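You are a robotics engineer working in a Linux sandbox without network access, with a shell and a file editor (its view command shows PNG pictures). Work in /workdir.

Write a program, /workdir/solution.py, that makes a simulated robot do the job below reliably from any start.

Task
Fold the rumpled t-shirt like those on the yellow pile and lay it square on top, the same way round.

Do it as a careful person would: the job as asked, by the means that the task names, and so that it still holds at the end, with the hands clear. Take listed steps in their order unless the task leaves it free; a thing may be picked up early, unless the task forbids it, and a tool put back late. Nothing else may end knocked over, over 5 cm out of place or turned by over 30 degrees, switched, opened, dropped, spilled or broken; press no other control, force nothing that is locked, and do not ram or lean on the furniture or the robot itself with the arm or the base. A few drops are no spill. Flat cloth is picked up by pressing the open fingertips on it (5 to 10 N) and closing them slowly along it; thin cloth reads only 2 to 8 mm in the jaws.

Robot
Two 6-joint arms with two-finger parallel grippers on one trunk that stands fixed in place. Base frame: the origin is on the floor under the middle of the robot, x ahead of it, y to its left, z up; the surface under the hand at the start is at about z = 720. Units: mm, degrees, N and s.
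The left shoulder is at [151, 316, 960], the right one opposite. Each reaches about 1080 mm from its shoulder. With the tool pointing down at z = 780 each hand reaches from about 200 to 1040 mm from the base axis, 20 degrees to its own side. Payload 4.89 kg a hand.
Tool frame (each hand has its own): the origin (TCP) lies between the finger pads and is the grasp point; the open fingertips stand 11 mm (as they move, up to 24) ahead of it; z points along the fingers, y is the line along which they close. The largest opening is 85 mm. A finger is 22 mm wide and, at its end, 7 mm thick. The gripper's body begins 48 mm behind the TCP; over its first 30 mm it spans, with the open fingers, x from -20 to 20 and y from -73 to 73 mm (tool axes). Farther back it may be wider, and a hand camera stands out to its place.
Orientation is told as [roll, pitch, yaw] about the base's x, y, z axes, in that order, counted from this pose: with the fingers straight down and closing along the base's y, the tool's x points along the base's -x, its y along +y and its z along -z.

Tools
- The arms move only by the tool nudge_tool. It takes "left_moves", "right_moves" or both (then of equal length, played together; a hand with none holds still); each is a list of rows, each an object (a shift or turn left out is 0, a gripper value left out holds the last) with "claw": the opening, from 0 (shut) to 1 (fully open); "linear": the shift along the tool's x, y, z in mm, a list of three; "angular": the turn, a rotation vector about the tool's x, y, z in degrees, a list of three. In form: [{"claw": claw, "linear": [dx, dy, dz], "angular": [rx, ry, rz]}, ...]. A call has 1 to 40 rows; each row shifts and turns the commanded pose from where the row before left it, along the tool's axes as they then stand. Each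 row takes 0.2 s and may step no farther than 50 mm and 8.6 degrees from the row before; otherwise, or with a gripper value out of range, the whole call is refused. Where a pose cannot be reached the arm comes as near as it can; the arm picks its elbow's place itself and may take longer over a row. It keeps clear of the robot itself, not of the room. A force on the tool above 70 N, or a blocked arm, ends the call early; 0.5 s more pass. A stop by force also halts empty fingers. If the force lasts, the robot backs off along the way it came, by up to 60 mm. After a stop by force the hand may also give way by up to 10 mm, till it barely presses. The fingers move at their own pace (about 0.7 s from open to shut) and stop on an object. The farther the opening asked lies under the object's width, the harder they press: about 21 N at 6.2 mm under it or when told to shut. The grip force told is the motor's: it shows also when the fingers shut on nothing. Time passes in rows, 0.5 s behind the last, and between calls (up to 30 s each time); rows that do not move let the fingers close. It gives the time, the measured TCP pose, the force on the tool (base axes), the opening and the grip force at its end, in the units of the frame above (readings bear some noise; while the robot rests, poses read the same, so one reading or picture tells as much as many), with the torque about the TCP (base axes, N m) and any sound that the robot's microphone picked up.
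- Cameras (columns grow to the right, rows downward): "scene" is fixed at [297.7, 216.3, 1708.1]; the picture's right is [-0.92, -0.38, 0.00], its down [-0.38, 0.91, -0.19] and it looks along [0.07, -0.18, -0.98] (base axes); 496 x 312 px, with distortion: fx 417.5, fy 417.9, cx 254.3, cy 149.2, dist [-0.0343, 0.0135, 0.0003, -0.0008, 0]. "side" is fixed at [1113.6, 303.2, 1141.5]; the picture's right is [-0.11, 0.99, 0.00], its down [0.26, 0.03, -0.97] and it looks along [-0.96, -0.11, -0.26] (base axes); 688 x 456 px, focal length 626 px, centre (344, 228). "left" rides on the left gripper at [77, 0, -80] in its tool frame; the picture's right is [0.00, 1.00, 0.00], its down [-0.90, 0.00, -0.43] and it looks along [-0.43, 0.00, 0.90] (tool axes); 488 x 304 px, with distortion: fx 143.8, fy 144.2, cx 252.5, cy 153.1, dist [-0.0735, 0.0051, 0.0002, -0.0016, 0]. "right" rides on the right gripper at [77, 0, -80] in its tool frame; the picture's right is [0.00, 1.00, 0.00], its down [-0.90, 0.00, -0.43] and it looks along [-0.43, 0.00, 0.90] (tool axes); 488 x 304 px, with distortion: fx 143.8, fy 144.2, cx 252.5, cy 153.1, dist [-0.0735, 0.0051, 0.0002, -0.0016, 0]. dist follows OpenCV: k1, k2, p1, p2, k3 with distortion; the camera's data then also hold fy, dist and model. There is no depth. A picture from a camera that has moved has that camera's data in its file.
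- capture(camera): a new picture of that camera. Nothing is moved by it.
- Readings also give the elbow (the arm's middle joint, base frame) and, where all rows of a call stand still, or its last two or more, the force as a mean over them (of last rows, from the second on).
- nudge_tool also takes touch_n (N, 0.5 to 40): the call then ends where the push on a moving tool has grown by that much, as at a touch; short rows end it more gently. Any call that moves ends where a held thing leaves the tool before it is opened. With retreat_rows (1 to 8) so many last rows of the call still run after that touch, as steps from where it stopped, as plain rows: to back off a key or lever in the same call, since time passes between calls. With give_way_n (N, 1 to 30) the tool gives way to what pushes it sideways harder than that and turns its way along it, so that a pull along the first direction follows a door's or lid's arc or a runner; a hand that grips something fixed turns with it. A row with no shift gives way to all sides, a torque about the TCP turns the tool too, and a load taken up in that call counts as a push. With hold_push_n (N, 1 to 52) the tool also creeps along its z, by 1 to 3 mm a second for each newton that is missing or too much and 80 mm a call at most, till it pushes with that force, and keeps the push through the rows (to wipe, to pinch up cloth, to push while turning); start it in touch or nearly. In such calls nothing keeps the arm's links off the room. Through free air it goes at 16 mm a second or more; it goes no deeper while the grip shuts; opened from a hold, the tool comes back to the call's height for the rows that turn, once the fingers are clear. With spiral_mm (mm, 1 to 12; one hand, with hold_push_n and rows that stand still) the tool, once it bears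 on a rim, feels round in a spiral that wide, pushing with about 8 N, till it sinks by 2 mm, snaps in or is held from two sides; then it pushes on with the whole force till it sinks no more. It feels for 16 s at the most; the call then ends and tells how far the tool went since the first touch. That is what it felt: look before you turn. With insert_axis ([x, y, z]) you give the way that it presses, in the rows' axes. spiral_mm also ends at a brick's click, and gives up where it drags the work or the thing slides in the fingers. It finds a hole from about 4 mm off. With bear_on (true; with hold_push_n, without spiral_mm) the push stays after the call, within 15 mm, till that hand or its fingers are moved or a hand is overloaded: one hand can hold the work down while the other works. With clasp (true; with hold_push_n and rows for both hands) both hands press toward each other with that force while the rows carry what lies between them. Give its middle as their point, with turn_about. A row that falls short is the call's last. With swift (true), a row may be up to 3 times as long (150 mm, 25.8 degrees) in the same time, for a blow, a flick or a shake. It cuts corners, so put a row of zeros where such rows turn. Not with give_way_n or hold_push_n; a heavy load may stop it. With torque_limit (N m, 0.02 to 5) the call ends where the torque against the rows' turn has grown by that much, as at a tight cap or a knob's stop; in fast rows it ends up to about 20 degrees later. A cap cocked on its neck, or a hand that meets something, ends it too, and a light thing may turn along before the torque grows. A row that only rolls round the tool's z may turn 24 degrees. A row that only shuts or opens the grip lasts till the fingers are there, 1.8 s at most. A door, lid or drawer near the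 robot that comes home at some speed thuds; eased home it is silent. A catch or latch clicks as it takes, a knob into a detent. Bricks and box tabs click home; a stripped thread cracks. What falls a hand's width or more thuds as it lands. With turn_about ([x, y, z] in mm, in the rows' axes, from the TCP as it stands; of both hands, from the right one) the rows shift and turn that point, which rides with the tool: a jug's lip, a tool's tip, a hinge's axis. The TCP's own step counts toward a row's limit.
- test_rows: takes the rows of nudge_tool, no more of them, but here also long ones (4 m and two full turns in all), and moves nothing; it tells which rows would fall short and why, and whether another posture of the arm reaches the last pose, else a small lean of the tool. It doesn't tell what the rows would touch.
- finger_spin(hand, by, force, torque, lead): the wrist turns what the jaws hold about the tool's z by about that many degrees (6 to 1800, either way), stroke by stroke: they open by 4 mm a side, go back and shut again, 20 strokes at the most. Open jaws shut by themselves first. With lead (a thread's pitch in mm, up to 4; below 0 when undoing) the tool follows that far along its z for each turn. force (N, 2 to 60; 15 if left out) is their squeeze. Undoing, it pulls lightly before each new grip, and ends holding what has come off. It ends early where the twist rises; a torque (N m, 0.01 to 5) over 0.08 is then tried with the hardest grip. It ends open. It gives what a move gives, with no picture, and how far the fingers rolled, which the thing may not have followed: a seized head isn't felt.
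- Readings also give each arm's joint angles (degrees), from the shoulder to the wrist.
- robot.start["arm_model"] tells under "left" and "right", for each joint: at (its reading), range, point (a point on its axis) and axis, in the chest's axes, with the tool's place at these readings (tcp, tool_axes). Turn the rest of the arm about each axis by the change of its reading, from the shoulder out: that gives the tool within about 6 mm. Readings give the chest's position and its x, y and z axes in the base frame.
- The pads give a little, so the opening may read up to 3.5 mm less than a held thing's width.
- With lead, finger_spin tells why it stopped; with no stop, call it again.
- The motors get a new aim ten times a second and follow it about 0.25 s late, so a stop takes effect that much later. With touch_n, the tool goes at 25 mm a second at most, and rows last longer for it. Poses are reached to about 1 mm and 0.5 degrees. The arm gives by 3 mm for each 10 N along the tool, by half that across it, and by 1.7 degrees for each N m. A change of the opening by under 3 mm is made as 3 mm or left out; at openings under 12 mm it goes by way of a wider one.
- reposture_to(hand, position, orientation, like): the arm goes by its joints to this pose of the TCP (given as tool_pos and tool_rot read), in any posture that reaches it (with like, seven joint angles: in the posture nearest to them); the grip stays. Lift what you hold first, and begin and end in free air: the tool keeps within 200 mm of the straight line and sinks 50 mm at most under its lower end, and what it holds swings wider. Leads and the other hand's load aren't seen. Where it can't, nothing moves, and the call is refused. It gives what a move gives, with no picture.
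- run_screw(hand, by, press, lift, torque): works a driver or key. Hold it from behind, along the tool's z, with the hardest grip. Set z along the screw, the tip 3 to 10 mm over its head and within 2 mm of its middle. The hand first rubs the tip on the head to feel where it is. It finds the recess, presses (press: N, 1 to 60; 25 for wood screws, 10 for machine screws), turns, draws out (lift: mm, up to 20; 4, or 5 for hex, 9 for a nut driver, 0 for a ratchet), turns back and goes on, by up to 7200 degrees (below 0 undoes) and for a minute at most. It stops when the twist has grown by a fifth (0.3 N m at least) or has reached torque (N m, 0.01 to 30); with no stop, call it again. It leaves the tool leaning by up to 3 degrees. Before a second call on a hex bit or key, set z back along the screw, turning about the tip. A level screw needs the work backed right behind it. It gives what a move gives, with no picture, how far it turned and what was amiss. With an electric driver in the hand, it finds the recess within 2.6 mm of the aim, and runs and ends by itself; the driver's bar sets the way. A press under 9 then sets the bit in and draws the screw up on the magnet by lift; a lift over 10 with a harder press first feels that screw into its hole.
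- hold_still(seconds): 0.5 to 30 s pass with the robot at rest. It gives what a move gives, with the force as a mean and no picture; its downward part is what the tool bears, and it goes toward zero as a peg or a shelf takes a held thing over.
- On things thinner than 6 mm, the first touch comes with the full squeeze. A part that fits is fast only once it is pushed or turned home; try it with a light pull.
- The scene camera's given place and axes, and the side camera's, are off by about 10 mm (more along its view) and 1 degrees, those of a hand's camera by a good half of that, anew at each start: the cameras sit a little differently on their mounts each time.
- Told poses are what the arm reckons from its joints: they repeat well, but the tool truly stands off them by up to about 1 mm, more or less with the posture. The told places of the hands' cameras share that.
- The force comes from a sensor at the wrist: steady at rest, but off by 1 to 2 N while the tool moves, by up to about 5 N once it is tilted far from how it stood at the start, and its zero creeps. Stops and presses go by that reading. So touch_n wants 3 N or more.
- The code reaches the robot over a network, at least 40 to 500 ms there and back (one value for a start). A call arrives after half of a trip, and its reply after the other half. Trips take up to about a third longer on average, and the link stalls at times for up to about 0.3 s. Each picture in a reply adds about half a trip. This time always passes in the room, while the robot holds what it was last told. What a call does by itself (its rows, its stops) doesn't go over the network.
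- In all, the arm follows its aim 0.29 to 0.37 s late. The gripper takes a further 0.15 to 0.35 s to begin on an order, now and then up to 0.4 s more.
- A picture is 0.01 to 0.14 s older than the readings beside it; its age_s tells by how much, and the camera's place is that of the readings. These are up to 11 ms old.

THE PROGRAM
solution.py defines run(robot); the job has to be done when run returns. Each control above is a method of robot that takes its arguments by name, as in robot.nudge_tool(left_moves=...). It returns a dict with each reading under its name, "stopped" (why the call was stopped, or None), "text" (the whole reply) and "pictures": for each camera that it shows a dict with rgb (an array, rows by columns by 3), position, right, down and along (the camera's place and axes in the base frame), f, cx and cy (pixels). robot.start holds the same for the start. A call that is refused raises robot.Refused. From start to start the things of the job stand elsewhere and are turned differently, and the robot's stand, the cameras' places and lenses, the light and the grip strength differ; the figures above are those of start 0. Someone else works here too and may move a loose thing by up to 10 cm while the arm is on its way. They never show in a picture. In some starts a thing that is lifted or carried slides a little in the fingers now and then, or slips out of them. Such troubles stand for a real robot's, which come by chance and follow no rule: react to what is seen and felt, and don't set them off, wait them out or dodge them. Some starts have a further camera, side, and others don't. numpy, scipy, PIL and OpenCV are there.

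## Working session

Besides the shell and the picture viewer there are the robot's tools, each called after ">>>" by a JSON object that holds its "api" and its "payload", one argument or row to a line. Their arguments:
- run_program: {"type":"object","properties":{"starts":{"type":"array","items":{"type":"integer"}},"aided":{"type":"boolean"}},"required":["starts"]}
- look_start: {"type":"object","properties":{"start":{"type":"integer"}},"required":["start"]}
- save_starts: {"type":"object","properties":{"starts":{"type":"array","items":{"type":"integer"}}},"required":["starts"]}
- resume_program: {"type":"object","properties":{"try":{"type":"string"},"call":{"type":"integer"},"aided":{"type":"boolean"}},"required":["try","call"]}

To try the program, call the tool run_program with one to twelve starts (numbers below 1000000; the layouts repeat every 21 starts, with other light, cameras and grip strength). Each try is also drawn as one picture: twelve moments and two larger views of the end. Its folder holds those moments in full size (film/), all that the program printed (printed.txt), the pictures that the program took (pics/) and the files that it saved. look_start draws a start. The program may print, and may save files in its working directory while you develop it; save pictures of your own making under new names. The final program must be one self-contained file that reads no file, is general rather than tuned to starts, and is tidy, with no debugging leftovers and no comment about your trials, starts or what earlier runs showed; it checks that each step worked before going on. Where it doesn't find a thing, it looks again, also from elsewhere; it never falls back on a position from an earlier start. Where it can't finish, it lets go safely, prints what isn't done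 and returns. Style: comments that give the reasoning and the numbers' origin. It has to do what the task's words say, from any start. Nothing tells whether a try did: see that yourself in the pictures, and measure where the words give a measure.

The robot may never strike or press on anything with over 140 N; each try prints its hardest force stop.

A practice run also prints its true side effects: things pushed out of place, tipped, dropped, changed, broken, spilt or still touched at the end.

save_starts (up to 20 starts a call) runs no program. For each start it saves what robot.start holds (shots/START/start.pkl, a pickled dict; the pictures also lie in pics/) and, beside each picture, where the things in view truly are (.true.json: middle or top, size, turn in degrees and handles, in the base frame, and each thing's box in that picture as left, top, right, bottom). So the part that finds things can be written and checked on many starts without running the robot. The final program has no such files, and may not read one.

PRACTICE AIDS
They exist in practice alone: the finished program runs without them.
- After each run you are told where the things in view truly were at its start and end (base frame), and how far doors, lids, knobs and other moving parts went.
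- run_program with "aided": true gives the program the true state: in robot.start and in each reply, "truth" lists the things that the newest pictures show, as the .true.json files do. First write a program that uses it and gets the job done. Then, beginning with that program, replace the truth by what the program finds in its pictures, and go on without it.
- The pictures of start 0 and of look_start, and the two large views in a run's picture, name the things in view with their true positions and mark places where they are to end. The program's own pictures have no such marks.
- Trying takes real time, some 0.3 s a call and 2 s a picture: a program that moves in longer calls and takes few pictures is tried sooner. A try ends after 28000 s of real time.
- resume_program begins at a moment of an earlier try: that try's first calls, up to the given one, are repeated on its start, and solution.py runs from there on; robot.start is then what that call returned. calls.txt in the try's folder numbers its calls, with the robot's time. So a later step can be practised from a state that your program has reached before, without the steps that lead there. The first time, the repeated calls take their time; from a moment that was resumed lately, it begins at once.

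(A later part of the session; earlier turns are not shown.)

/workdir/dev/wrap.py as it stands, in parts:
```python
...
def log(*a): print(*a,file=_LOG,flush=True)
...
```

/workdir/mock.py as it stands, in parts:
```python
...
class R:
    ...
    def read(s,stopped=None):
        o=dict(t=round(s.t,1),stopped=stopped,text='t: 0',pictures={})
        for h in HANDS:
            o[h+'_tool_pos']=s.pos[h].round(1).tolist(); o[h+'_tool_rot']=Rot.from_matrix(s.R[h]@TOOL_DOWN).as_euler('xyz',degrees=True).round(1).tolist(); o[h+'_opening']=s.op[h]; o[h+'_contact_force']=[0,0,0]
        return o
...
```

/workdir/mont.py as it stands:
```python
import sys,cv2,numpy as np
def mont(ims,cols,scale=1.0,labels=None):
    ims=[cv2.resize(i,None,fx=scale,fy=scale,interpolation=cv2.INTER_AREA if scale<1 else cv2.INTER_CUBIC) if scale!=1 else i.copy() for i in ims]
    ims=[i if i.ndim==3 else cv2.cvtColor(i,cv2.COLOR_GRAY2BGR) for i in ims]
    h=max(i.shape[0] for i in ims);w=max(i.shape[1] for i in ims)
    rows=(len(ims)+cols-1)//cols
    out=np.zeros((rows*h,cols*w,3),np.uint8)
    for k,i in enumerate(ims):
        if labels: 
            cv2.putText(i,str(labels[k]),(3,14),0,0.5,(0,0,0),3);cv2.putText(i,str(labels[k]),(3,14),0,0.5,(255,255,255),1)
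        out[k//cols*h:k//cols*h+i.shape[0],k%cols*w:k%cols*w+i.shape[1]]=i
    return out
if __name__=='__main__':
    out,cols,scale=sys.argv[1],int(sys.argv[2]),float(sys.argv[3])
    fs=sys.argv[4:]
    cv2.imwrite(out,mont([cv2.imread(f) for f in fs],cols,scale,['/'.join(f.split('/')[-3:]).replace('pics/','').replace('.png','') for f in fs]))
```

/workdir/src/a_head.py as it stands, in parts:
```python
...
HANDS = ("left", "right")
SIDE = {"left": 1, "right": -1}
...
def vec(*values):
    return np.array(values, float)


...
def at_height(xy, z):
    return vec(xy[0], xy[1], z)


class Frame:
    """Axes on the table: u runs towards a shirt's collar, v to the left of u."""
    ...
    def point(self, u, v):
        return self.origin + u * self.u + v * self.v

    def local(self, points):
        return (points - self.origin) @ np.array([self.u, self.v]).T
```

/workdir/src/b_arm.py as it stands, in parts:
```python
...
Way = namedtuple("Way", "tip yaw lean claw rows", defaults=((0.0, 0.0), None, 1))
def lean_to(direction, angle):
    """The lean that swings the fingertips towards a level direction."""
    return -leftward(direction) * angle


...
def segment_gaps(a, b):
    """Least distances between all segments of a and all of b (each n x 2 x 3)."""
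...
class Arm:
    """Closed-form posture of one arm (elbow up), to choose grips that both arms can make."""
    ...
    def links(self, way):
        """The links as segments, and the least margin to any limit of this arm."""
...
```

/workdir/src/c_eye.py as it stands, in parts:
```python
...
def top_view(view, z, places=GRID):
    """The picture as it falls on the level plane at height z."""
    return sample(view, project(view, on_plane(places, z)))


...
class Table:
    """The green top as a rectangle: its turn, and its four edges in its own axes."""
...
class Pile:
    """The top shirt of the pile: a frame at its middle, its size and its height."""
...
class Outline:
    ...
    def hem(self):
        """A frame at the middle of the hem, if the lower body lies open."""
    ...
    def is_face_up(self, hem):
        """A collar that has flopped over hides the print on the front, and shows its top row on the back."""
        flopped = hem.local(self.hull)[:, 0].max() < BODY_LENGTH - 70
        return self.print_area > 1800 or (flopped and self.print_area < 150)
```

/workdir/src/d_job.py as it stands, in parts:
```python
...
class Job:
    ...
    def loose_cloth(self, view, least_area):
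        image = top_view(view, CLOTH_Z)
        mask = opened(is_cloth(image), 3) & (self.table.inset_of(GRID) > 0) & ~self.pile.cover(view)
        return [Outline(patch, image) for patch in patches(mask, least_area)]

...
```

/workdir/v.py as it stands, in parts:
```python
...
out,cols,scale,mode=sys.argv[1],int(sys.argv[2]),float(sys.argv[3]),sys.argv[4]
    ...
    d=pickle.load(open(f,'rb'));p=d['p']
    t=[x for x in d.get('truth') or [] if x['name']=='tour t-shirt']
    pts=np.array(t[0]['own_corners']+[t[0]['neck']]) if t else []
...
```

View /workdir/tmp/a.png

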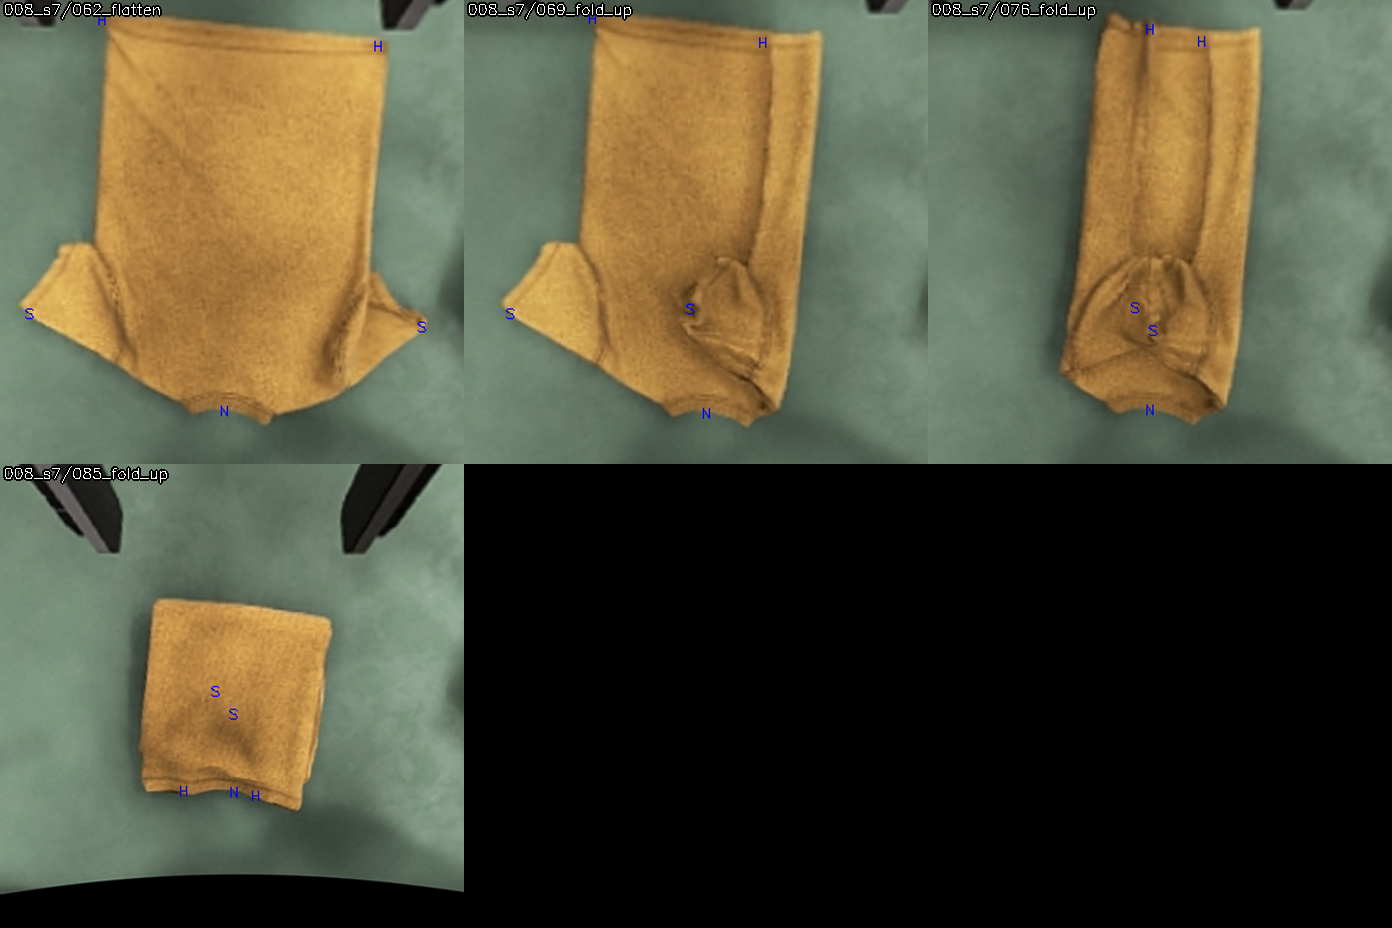

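View /workdir/tmp/b.png

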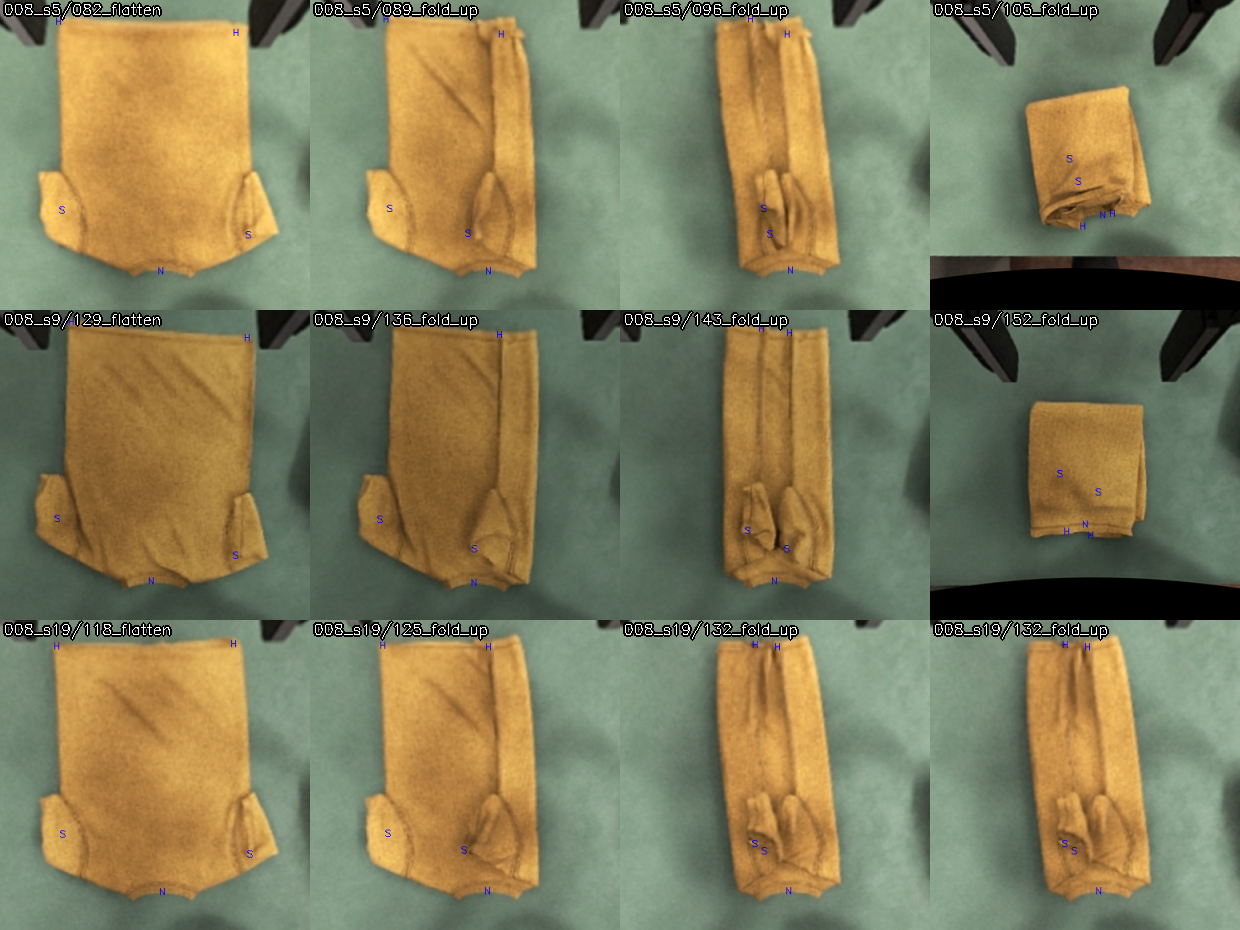

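View /workdir/tmp/c.png

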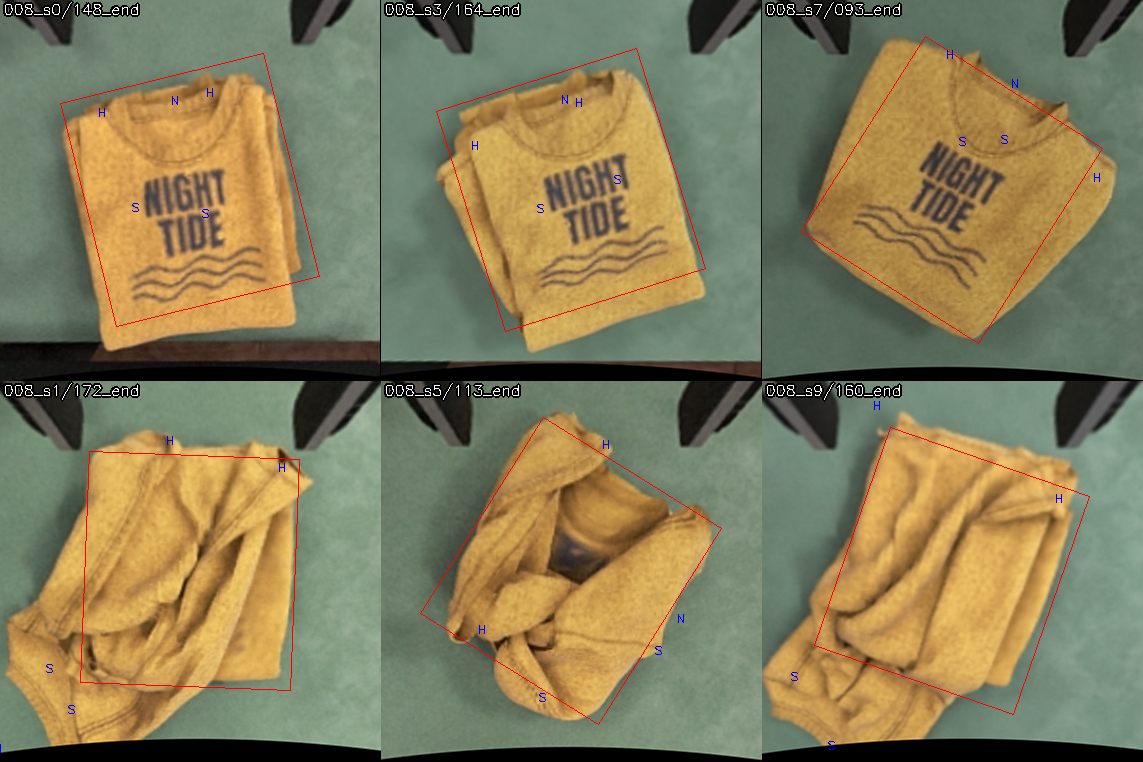

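```bash
cd /workdir && for s in 0 3; do ls runs/008_start$s/look_*fold_up* runs/008_start$s/look_*end*; grep -E "LOOK.*(fold_up|end)" runs/008_start$s/log.txt; done; f0=$(ls runs/008_start0/look_*flatten* | tail -1); f3=$(ls runs/008_start3/look_*flatten* | tail -1); python3 v.py tmp/a.png 4 1.0 z $f0 $(ls runs/008_start0/look_*fold_up* | sed -n '1,2p;$p') $f3 $(ls runs/008_start3/look_*fold_up* | sed -n '1,2p;$p') && python3 v.py tmp/c.png 3 1.1 raw runs/008_start{7,0,3}/look_*_oblique_*.pkl; which gcc cc clang g++ tcc
```

```text
runs/008_start0/look_124_fold_up_left.pkl
runs/008_start0/look_131_fold_up_left.pkl
runs/008_start0/look_138_fold_up_left.pkl
runs/008_start0/look_140_fold_up_left.pkl
runs/008_start0/look_148_end_right.pkl
#124 LOOK left fold_up [[805,240,724],[786,51,736],[446,83,748],[434,264,721],[317,88,722]] 0.71 754.0
#131 LOOK left fold_up [[794,121,736],[788,65,737],[446,69,747],[415,121,731],[318,79,722]] 0.5 765.0
#138 LOOK left fold_up [[288,135,722],[287,78,722],[420,63,736],[414,121,729],[314,86,722]] 0.26 760.0
#140 LOOK left fold_up [[288,135,722],[287,78,722],[420,63,736],[414,121,729],[314,86,722]] 0.26 760.0
#148 LOOK right end [[446,-239,789],[466,-347,791],[345,-343,790],[351,-273,801],[458,-312,787]] 0.27 818.0
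runs/008_start3/look_139_fold_up_right.pkl
runs/008_start3/look_146_fold_up_left.pkl
runs/008_start3/look_153_fold_up_right.pkl
runs/008_start3/look_155_fold_up_right.pkl
runs/008_start3/look_164_end_right.pkl
#139 LOOK right fold_up [[786,181,725],[778,-8,742],[427,-17,736],[416,174,721],[323,-18,722]] 0.69 761.0
#146 LOOK left fold_up [[789,41,740],[777,-8,742],[429,-58,731],[419,6,732],[324,-47,722]] 0.47 765.0
#153 LOOK right fold_up [[299,17,736],[314,-29,730],[432,-57,729],[421,6,730],[329,-47,722]] 0.25 767.0
#155 LOOK right fold_up [[299,17,736],[314,-29,730],[432,-57,729],[421,6,730],[329,-47,722]] 0.25 767.0
#164 LOOK right end [[493,-306,794],[536,-410,791],[459,-449,800],[430,-372,805],[539,-396,789]] 0.27 819.0which: no gcc in (/usr/local/sbin:/usr/local/bin:/usr/sbin:/usr/bin:/sbin:/bin)
which: no cc in (/usr/local/sbin:/usr/local/bin:/usr/sbin:/usr/bin:/sbin:/bin)
which: no clang in (/usr/local/sbin:/usr/local/bin:/usr/sbin:/usr/bin:/sbin:/bin)
which: no g++ in (/usr/local/sbin:/usr/local/bin:/usr/sbin:/usr/bin:/sbin:/bin)
which: no tcc in (/usr/local/sbin:/usr/local/bin:/usr/sbin:/usr/bin:/sbin:/bin)
```

View /workdir/tmp/a.png

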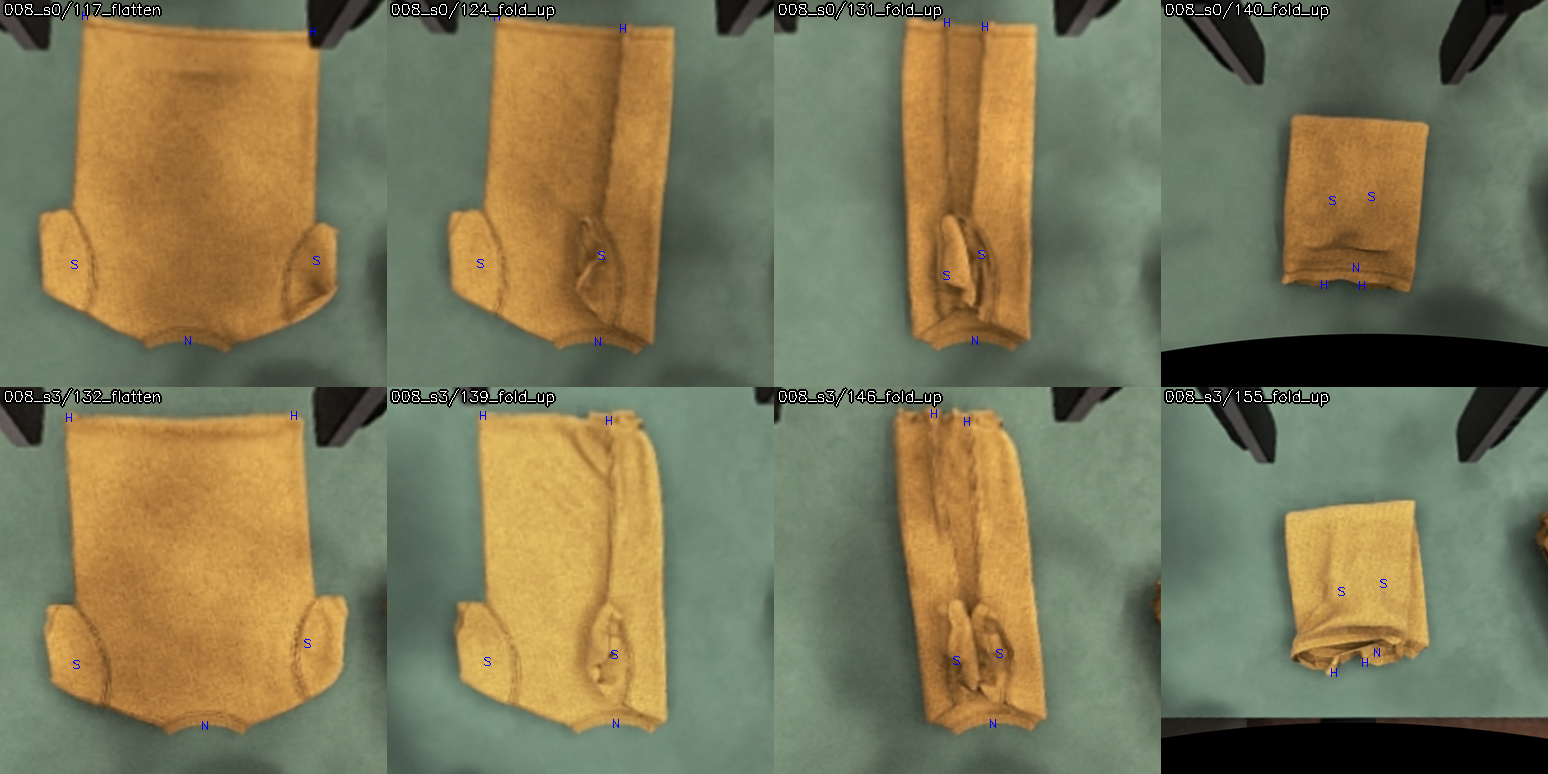

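View /workdir/tmp/c.png

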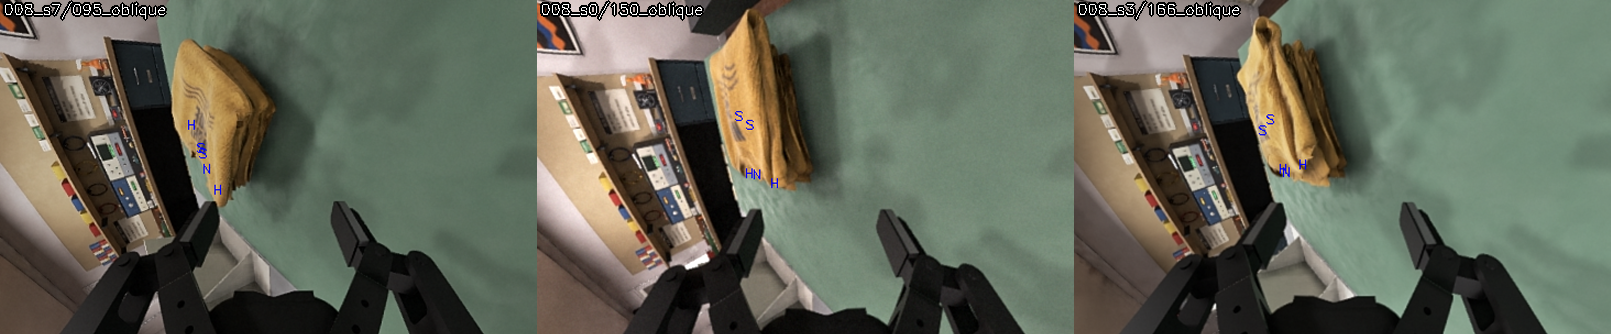

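View /workdir/runs/008_start7/film.png

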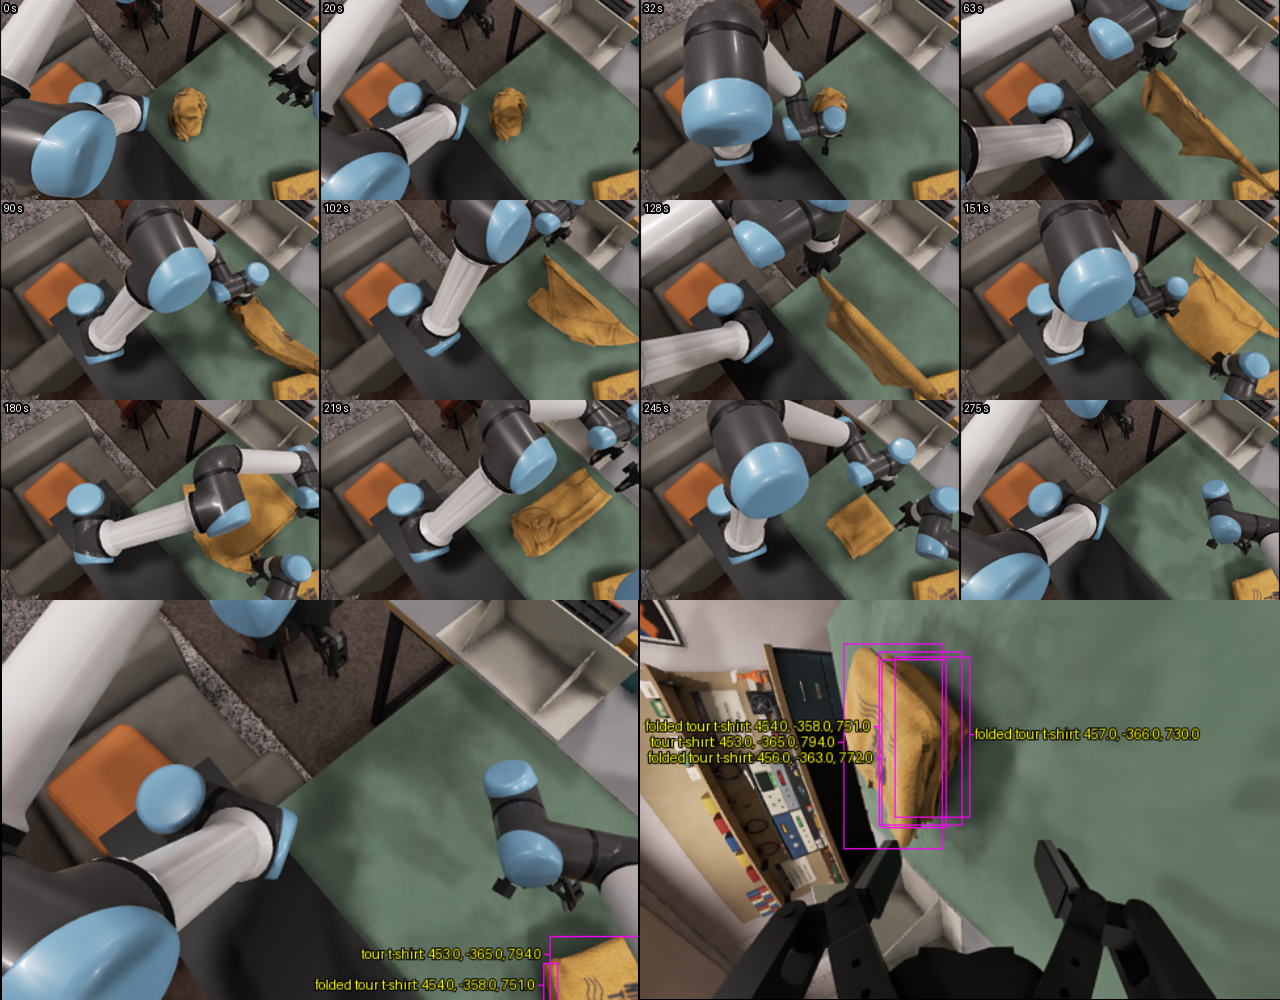

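```bash
cd /workdir && cat > t_rope.py <<'E'
import sys,re,numpy as np,ast
for f in sys.argv[1:]:
    pos={};out=[];marks=None
    for l in open(f+'/log.txt'):
        for h,p in re.findall(r' ([lr]):(\[[-\d,]+\])',l): pos[h]=np.array(eval(p))-[0,0,24]
        m=re.match(r'#\d+ LOOK (\w+) take_lowest (\[\[.*\]\])',l)
        if m:
            marks=np.array(eval(m[2])); holder='r' if m[1]=='left' else 'l'; free=m[1][0]
            d=np.linalg.norm(marks-pos[holder],axis=1); o=np.argsort(d)
            hold=' '.join(f'{"HhSsN"[i]}{d[i]:.0f}' for i in o[:2] if d[i]<130) or 'body'
        if 'pinch[' in l and marks is not None and 'take_tip' in l:
            d=np.linalg.norm((marks-pos[free])[:,:2],axis=1); o=np.argsort(d)
            got=' '.join(f'{"HhSsN"[i]}{d[i]:.0f}' for i in o[:3] if d[i]<110) or 'body'
            op=re.search(r' o([\d.]+)',l)[1]
        if '<tauten>' in l and marks is not None:
            out.append(f'[{hold} -> {got} o{op} T{l.split()[1]}]'); marks=None
    print(f.split('start')[1],*out)
E
python3 t_rope.py runs/008_start*; python3 v.py tmp/a.png 5 0.62 o $(ls runs/008_start{3,9,1}/look_*take_lowest* | head -20)
```

```text
0 [S11 h107 -> s20 o6.4 T465] [s17 -> h17 o2.9 T587] [S9 -> H23 s73 o3.5 T602] [s12 -> S15 h59 o6.1 T551] [S8 -> s18 H45 o4.8 T568]
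1 [s22 -> S21 h35 N96 o8.5 T446] [S14 -> s4 o6.9 T472] [s11 -> S18 h110 o3.9 T514] [S13 -> H17 o4.4 T570] [H17 -> S16 o6.9 T515] [S11 -> H21 o3.7 T586]
10
13 [s28 -> S11 o7.2 T459] [S11 -> H22 s62 o6.8 T454]
14 [N19 S53 -> H11 h99 o4.3 T446] [H21 -> S17 o3.1 T584] [H32 -> S18 N79 s94 o6.7 T485] [S25 N84 -> H43 o3.6 T537] [H24 -> S15 N77 o3.6 T577]
19 [s17 -> S16 h55 o3.6 T475] [S18 -> H25 o3.9 T599]
2 [s23 -> S14 h100 o3.1 T485] [S15 -> H23 s108 o2.8 T565] [H14 -> S18 o5.6 T583]
3 [s15 -> S32 h63 o6.4 T410] [S27 -> H25 o6.8 T507] [H18 -> N96 S110 o3.6 T540] [N102 S127 -> H17 o6.0 T546] [H19 -> S72 N78 o7.5 T553] [S78 N89 -> H17 o3.6 T553] [H22 -> S19 N103 o6.4 T592]
5 [N14 S70 -> H11 o6.8 T435] [H14 -> S16 o3.2 T581]
6 [s20 -> S11 h39 o7.6 T385]
7 [s12 -> S17 h106 o7.6 T472] [S15 -> H17 s67 o6.9 T591]
9 [s19 -> S18 h72 o7.7 T405] [S16 -> s17 H94 o4.5 T463] [s11 -> S16 h36 o3.8 T500] [S15 -> s16 H39 o3.8 T541] [s10 -> S19 h33 o3.5 T539] [S24 -> H22 s88 o3.5 T594]
```

View /workdir/tmp/a.png

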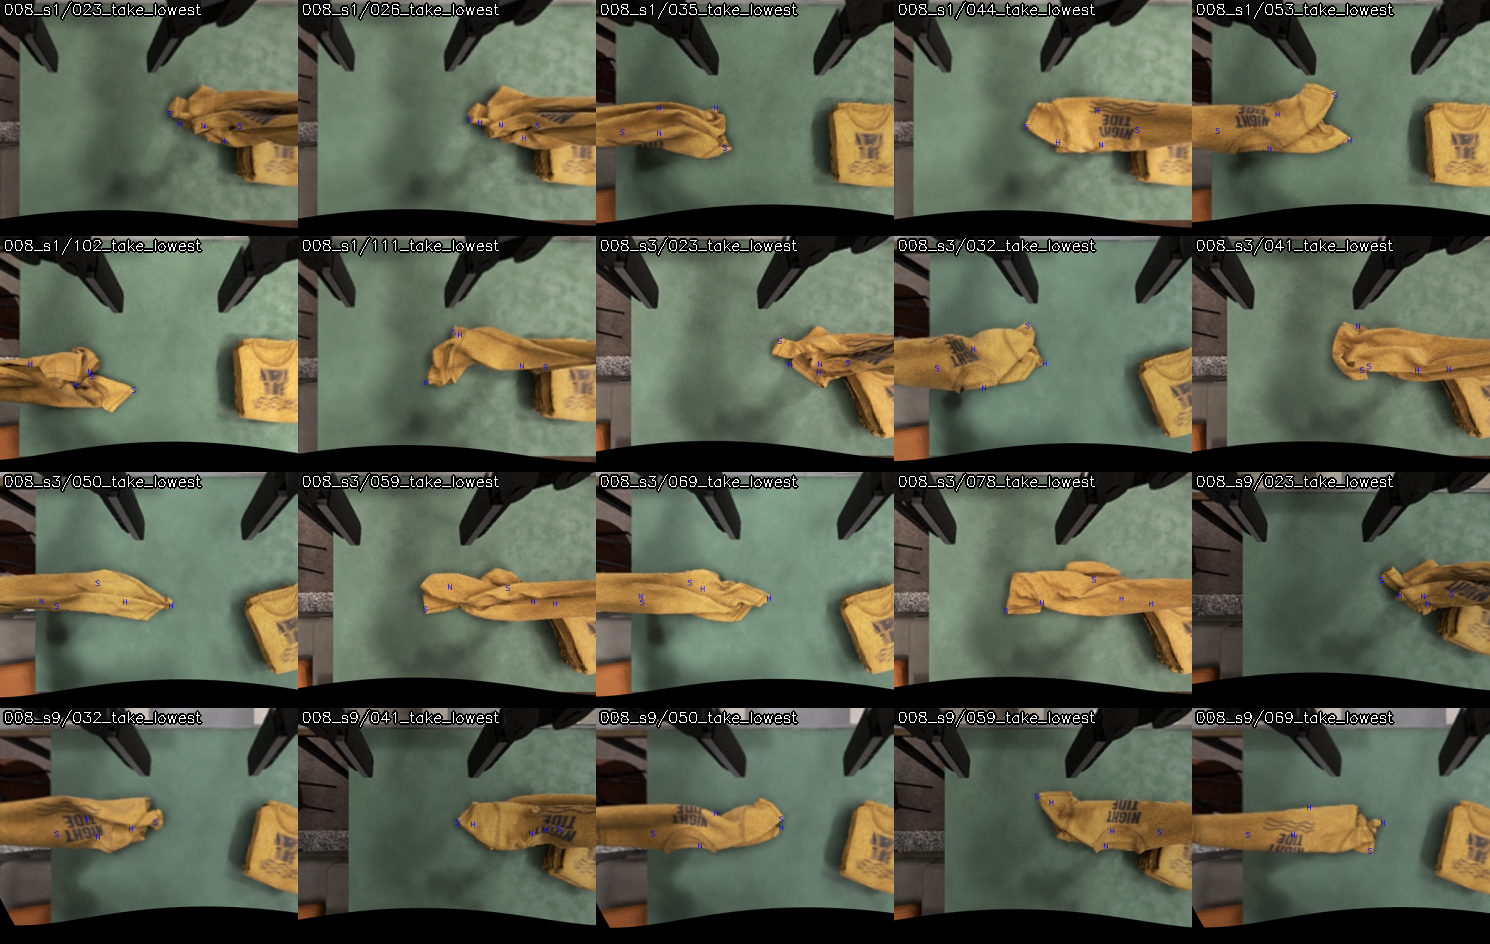

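```bash
cd /workdir && cat t_cls.py; cat > t_splay.py <<'E'
import pickle,numpy as np
exec(''.join(open('/workdir/src/'+f).read() for f in('a_head.py','b_arm.py')))
PILES={0:(370,-327,14),1:(470,-341,-1),13:(501,-318,-25),14:(528,-330,-23),19:(441,-379,8),2:(483,-317,8),3:(448,-402,18),5:(525,-384,-31),7:(457,-363,-31),9:(498,-394,-18),6:(464,-297,-1),10:(417,-288,0),11:(486,-316,3),12:(441,-314,-3),15:(473,-328,-16),18:(414,-307,-13),20:(562,-372,9)}
st=pickle.load(open('shots/0/start.pkl','rb')); A={h:Arm(st,h) for h in HANDS}
names='shoulder upper fore w1 w2 hand jaws cam'.split()
def gap(w):
    (a,m1),(b,m2)=(A[h].links(w[h]) for h in HANDS)
    g=segment_gaps(a,b)-Arm.RADII[:,None]-Arm.RADII[None]; i,j=np.unravel_index(g.argmin(),g.shape)
    return round(g.min()),names[i],names[j],round(min(m1,m2))
print(gap(dict(left=Way(vec(288,-263,894),-76),right=Way(vec(326,-420,894),104))))
print(gap(dict(left=Way(vec(317,-365,790),-72),right=Way(vec(359,-510,790),108))))
print(gap(dict(left=Way(vec(683,370,1192),5),right=Way(vec(386,341,1192),3))))
for l,(x,y,th) in PILES.items():
    f=Frame((x,y),th); out=[]
    for u,z in ((145,1030),(0,940),(-115,800)):
        for sl,sr in((0,0),(12,12),(20,20),(25,0),(0,25)):
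            w={h:Way(at_height(f.point(u,SIDE[h]*76),z),th-90*SIDE[h],lean_to(-SIDE[h]*f.v,s)) for h,s in zip(HANDS,(sl,sr))}
            g=gap(w); out.append(f'{g[0]}'+(f'({g[1]}-{g[2]},{g[3]})' if (sl,sr)==(0,0) else ''))
        out.append('|')
    print(l,(x,y,th),*out)
E
python3 t_splay.py
```

```text
import sys,glob,pickle,time,json
exec(''.join(open('src/'+f).read() for f in('a_head.py','b_arm.py','c_eye.py','d_job.py')))
for run in sorted(glob.glob('runs/007_start*')):
    st=int(run.split('start')[1]); s0=pickle.load(open(f'shots/{st}/start.pkl','rb'))
    pf=glob.glob(run+'/look_p_*')
    if not pf: continue
    d=pickle.load(open(pf[0],'rb')); t=[x for x in d['truth'] if x['name'].startswith('folded')][0]
    c=np.array(t['centre'][:2]); P=measure_pile(d['p'],c,782)
    dd=pickle.load(open(glob.glob(run+'/look_b_*')[0],'rb'))
    print(st,'pile',c.round(),round(t['yaw']+90),P and (P.frame.origin.round(),round(P.frame.angle,1),round(P.length),round(P.width)),print_height(d['p'],dd['p'],c))
    views=[(h,s0['pictures'][h]) for h in HANDS]+[('right',d['p'])]
    T=Table([v for _,v in views]); m=T.calibrate(views)
    J=Job.__new__(Job); J.table=T; J.pile=P
    for o,a in((DIAGONAL_LAID,0),(SLEEVES_LAID,0),(HEM_LAID,0),(HEM_LAID,90)):
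        f=J.place(o,a); print('   ',f.origin.round(),f.angle,J.clearance(np.array([f.point(*q) for q in o])).min().round(),end='')
    print()
    for r in ('006','007'):
      out=''
      for f in sorted(glob.glob(f'runs/{r}_start{st}/look_[dfh]_*right.pkl')):
        d=pickle.load(open(f,'rb')); o=J.loose_cloth(remounted(d['p'],m['right']),6400)[0]
        K=np.array(d['truth'][0]['own_corners'])[:,:2]
        hm=o.hem(); sl=o.sleeves()
        out+=f" | {f.split('look_')[1][0]} ink{o.print_area:.0f}"
        if hm: out+=f" hem sp={int(o.is_spread(hm))} up={int(o.is_face_up(hm))}"
        if sl: out+=f" sl{[int(np.linalg.norm(K[2:]-q,axis=1).min()) for q in sl]}"
      print('   ',r,out)
(29, 'w2', 'w1', 107)
(-4, 'w2', 'w1', 60)
(24, 'upper', 'cam', 233)
0 (370, -327, 14) 51(w2-w2,168) 109 136 110 110 | 37(w2-w2,136) 109 103 110 99 | 8(hand-shoulder,52) 5 20 26 -10 |
1 (470, -341, -1) 82(hand-hand,201) 112 136 110 123 | 57(w2-w2,187) 109 136 110 110 | 50(w2-w2,70) 109 121 110 102 |
13 (501, -318, -25) 89(hand-hand,263) 124 148 120 130 | 64(w2-w2,272) 109 136 110 110 | 64(w2-w2,104) 107 130 110 102 |
14 (528, -330, -23) 94(hand-hand,257) 128 151 124 135 | 64(w2-w2,264) 109 136 110 110 | 64(w2-w2,143) 109 136 110 110 |
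19 (441, -379, 8) 74(w2-w2,168) 109 136 110 122 | 40(w2-w2,141) 109 136 110 110 | 17(w2-w1,52) 56 57 72 40 |
2 (483, -317, 8) 70(w2-w2,190) 109 136 110 116 | 53(w2-w2,173) 109 136 110 110 | 43(w2-w2,112) 109 124 110 108 |
3 (448, -402, 18) 63(w2-w2,141) 109 136 110 123 | 21(w2-w2,107) 109 136 110 109 | -5(w2-w1,61) 31 33 41 17 |
5 (525, -384, -31) 104(hand-hand,259) 138 161 135 142 | 73(hand-hand,249) 111 136 110 115 | 64(w2-w2,126) 109 134 110 106 |
7 (457, -363, -31) 92(hand-hand,256) 128 150 125 133 | 64(w2-w2,263) 109 136 110 110 | 52(w2-w2,59) 98 121 105 92 |
9 (498, -394, -18) 104(hand-hand,224) 136 157 127 144 | 68(w2-w2,219) 109 136 110 112 | 62(w2-w2,88) 109 136 110 110 |
6 (464, -297, -1) 73(hand-hand,215) 109 136 110 115 | 61(w2-w2,205) 109 136 110 110 | 58(w2-w2,67) 109 136 110 110 |
10 (417, -288, 0) 62(w2-w2,213) 109 136 110 110 | 60(w2-w2,201) 109 136 110 110 | 45(w2-w2,52) 107 111 108 84 |
11 (486, -316, 3) 79(hand-hand,201) 109 136 110 121 | 57(w2-w2,188) 109 136 110 110 | 51(w2-w2,105) 109 136 110 110 |
12 (441, -314, -3) 73(hand-hand,212) 109 136 110 115 | 60(w2-w2,200) 109 136 110 110 | 48(w2-w2,59) 108 119 109 95 |
15 (473, -328, -16) 85(hand-hand,228) 119 141 112 127 | 64(w2-w2,236) 109 136 110 110 | 64(w2-w2,58) 106 132 110 106 |
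18 (414, -307, -13) 75(hand-hand,232) 109 136 110 117 | 64(w2-w2,229) 109 136 110 110 | 42(w2-w2,62) 99 124 102 99 |
20 (562, -372, 9) 100(hand-hand,177) 126 141 110 142 | 53(w2-w2,159) 109 136 110 113 | 37(w2-w2,135) 109 136 110 110 |
```

```bash
cd /workdir && grep -h -B2 -A1 "other arm\|other$\|near the other" runs/008_start{0,3,2}/log.txt | cut -c1-330 | head -40; grep -h -A3 "arm would meet" runs/008_start3/calls.txt | head; cat runs/008_start3/calls.txt | tail -12 | cut -c1-300
```

```text
#144 stack.move[20] t=463.4 w=3053  l:[484,-216,1051][0,0,-76] o6.4 F[0,0,0] r:[524,-371,1055][0,0,104] o7.2 F[0,1,-1]
#145 stack.move[19] t=466.9 w=3086 stopped in row 15 (left hand): the arm was blocked (arm near l:[288,-263,918][0,0,-76] o6.4 F[0,-1,0] r:[326,-420,918][0,0,104] o7.2 F[0,1,-1]
    !! ['left hand out of reach, approached as far as the arm can: row 15 (row 15: the arm would meet the other arm; short by 11.0 mm and 0.0 degrees)', 'right hand out of reach, approached as far as the arm can: row 15 (row 15: the arm would meet the other arm; short by 11.0 mm and 0.0 degrees)']
  <move> SETBACK stopped in row 15 (left hand): the arm was blocked (arm near the other arm); the commanded pose is now the measured one
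#146 recover.release.move[6] t=469.7 w=3107  r:[326,-420,958][0,0,104] o70.1 F[1,1,-1]
--
#160 stack.move[17] t=484.8 w=3341  l:[333,-363,814][0,0,-72] o6.0 F[1,0,13] r:[377,-505,813][0,0,108] o7.2 F[0,0,13]
#161 stack.release.move[9] t=487.5 w=3382  l:[317,-365,806][0,0,-73] o25.6 F[0,-1,8] r:[359,-510,806][0,0,107] o24.8 F[0,0,7]
    !! ['left hand out of reach, approached as far as the arm can: row 6 (row 6: the arm would meet the other arm; short by 4.0 mm and 0.0 degrees)']
  <move> SETBACK out of reach
--
#64 relay.take.pinch[8] t=170.6 w=1496  l:[406,208,746][0,0,87] o4.5 F[1,-1,8] r:[391,-100,746][0,0,87] o4.9 F[1,0,8]
#65 lay_by_hem.relay.move[20] t=175.4 w=1541  l:[683,370,1216][0,0,5] o3.8 F[0,0,0] r:[386,341,1216][17,-8,3] o2.8 F[1,0,0]
    !! ['left hand out of reach, approached as far as the arm can: row 20 (row 20: the arm would meet the other arm; short by 10.0 mm and 5.0 degrees)', 'right hand out of reach, approached as far as the arm can: row 20 (row 20: the arm would meet the other arm; short by 19.0 mm and 5.0 degrees)']
  <move> SETBACK out of reach
#66 recover.release.move[6] t=178.2 w=1563  r:[386,342,1216][17,-8,3] o70.3 F[0,0,1]
    !! ['right hand out of reach, approached as far as the arm can: row 6 (row 6: the arm would meet the other arm; short by 39.0 mm and 4.0 degrees)']
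  <move> SETBACK out of reach
  <place> ('[683,57]', -10)
#67 lay_by_diagonal.take_lowest.move[40] t=179.8 w=1575  l:[683,370,1216][0,0,5] o3.8 F[0,0,0] r:[386,340,1216][17,-8,3] o85.0 F[0,1,1]
    !! ['right hand out of reach, approached as far as the arm can: row 1 (row 1: the arm would meet the other arm; short by 41.0 mm and 1.0 degrees)']
  <move> SETBACK out of reach
#68 recover.release.move[6] t=182.2 w=1592  r:[386,340,1216][17,-8,3] o70.3 F[1,0,1]
    !! ['right hand out of reach, approached as far as the arm can: row 6 (row 6: the arm would meet the other arm; short by 39.0 mm and 4.0 degrees)']
  <move> SETBACK out of reach
  <place> ('[683,57]', -10)
#69 lay_by_diagonal.take_lowest.move[40] t=183.9 w=1606  l:[683,370,1216][0,0,5] o3.8 F[0,0,0] r:[386,340,1216][17,-8,3] o85.0 F[0,1,1]
    !! ['right hand out of reach, approached as far as the arm can: row 1 (row 1: the arm would meet the other arm; short by 44.0 mm and 1.0 degrees)']
  <move> SETBACK out of reach
#70 recover.release.move[6] t=186.2 w=1621  r:[386,340,1216][17,-8,3] o70.3 F[0,0,1]
    !! ['right hand out of reach, approached as far as the arm can: row 6 (row 6: the arm would meet the other arm; short by 39.0 mm and 4.0 degrees)']
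  <move> SETBACK out of reach
  <place> ('[683,57]', -10)
#71 lay_by_diagonal.take_lowest.move[40] t=187.9 w=1633  l:[683,370,1216][0,0,5] o3.8 F[-1,0,0] r:[386,340,1216][17,-8,3] o85.0 F[0,1,0]
    !! ['right hand out of reach, approached as far as the arm can: row 1 (row 1: the arm would meet the other arm; short by 44.0 mm and 1.0 degrees)']
  <move> SETBACK out of reach
#72 recover.release.move[6] t=190.2 w=1648  r:[386,340,1216][17,-8,3] o70.3 F[0,0,0]
    !! ['right hand out of reach, approached as far as the arm can: row 6 (row 6: the arm would meet the other arm; short by 39.0 mm and 4.0 degrees)']
  <move> SETBACK out of reach
  <place> ('[683,57]', -10)
155 461.8 s capture
156 465.7 s nudge_tool
157 467.1 s nudge_tool
158 475.9 s nudge_tool
159 480.6 s nudge_tool
160 484.8 s nudge_tool
161 487.5 s nudge_tool
162 491.2 s nudge_tool
163 496.3 s nudge_tool
164 496.4 s capture
165 498.4 s nudge_tool
166 498.4 s capture
```

```bash
cd /workdir && cat > t_face.py <<'E'
import sys,glob,pickle
exec(''.join(open('src/'+f).read() for f in('a_head.py','b_arm.py','c_eye.py','d_job.py')))
from mont import mont
ims=[];labs=[]
for f in sorted(glob.glob(sys.argv[1]+'/look_*_flatten_*.pkl')):
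    d=pickle.load(open(f,'rb'))
    J=Job.__new__(Job); J.table=Table.__new__(Table); J.table.angle,J.table.edges=d['table']; J.pile=Pile(Frame(*d['pile'][:2]),*d['pile'][2:])
    o=J.loose_cloth(d['p'],6400); t=[x for x in d['truth'] if x['name']=='tour t-shirt']
    if not o or not t: continue
    o=o[0]; hm=o.hem()
    if not hm: continue
    K=np.array(t[0]['own_corners'])[:,:2]; up=hm.local(K[0])[1]>hm.local(K[1])[1]
    L=hm.local(o.hull)[:,0].max()
    if L>430 and len(sys.argv)<3: continue
    U,V=np.meshgrid(np.arange(500,-20,-2.),np.arange(280,-280,-2.),indexing='ij')
    ims.append(top_view(d['p'],722,hm.origin+U[...,None]*hm.u+V[...,None]*hm.v).clip(0,255).astype(np.uint8)[...,::-1].copy())
    labs.append(f"{f.split('start')[1].replace('/look','')[:7]} K{int(up)} g{int(o.is_face_up(hm))} ink{o.print_area:.0f} L{L:.0f}")
cv2.imwrite('tmp/a.png',mont(ims,5,1.05,labs))
E
python3 t_face.py 'runs/008_start*'
```

```text
(no output)
```

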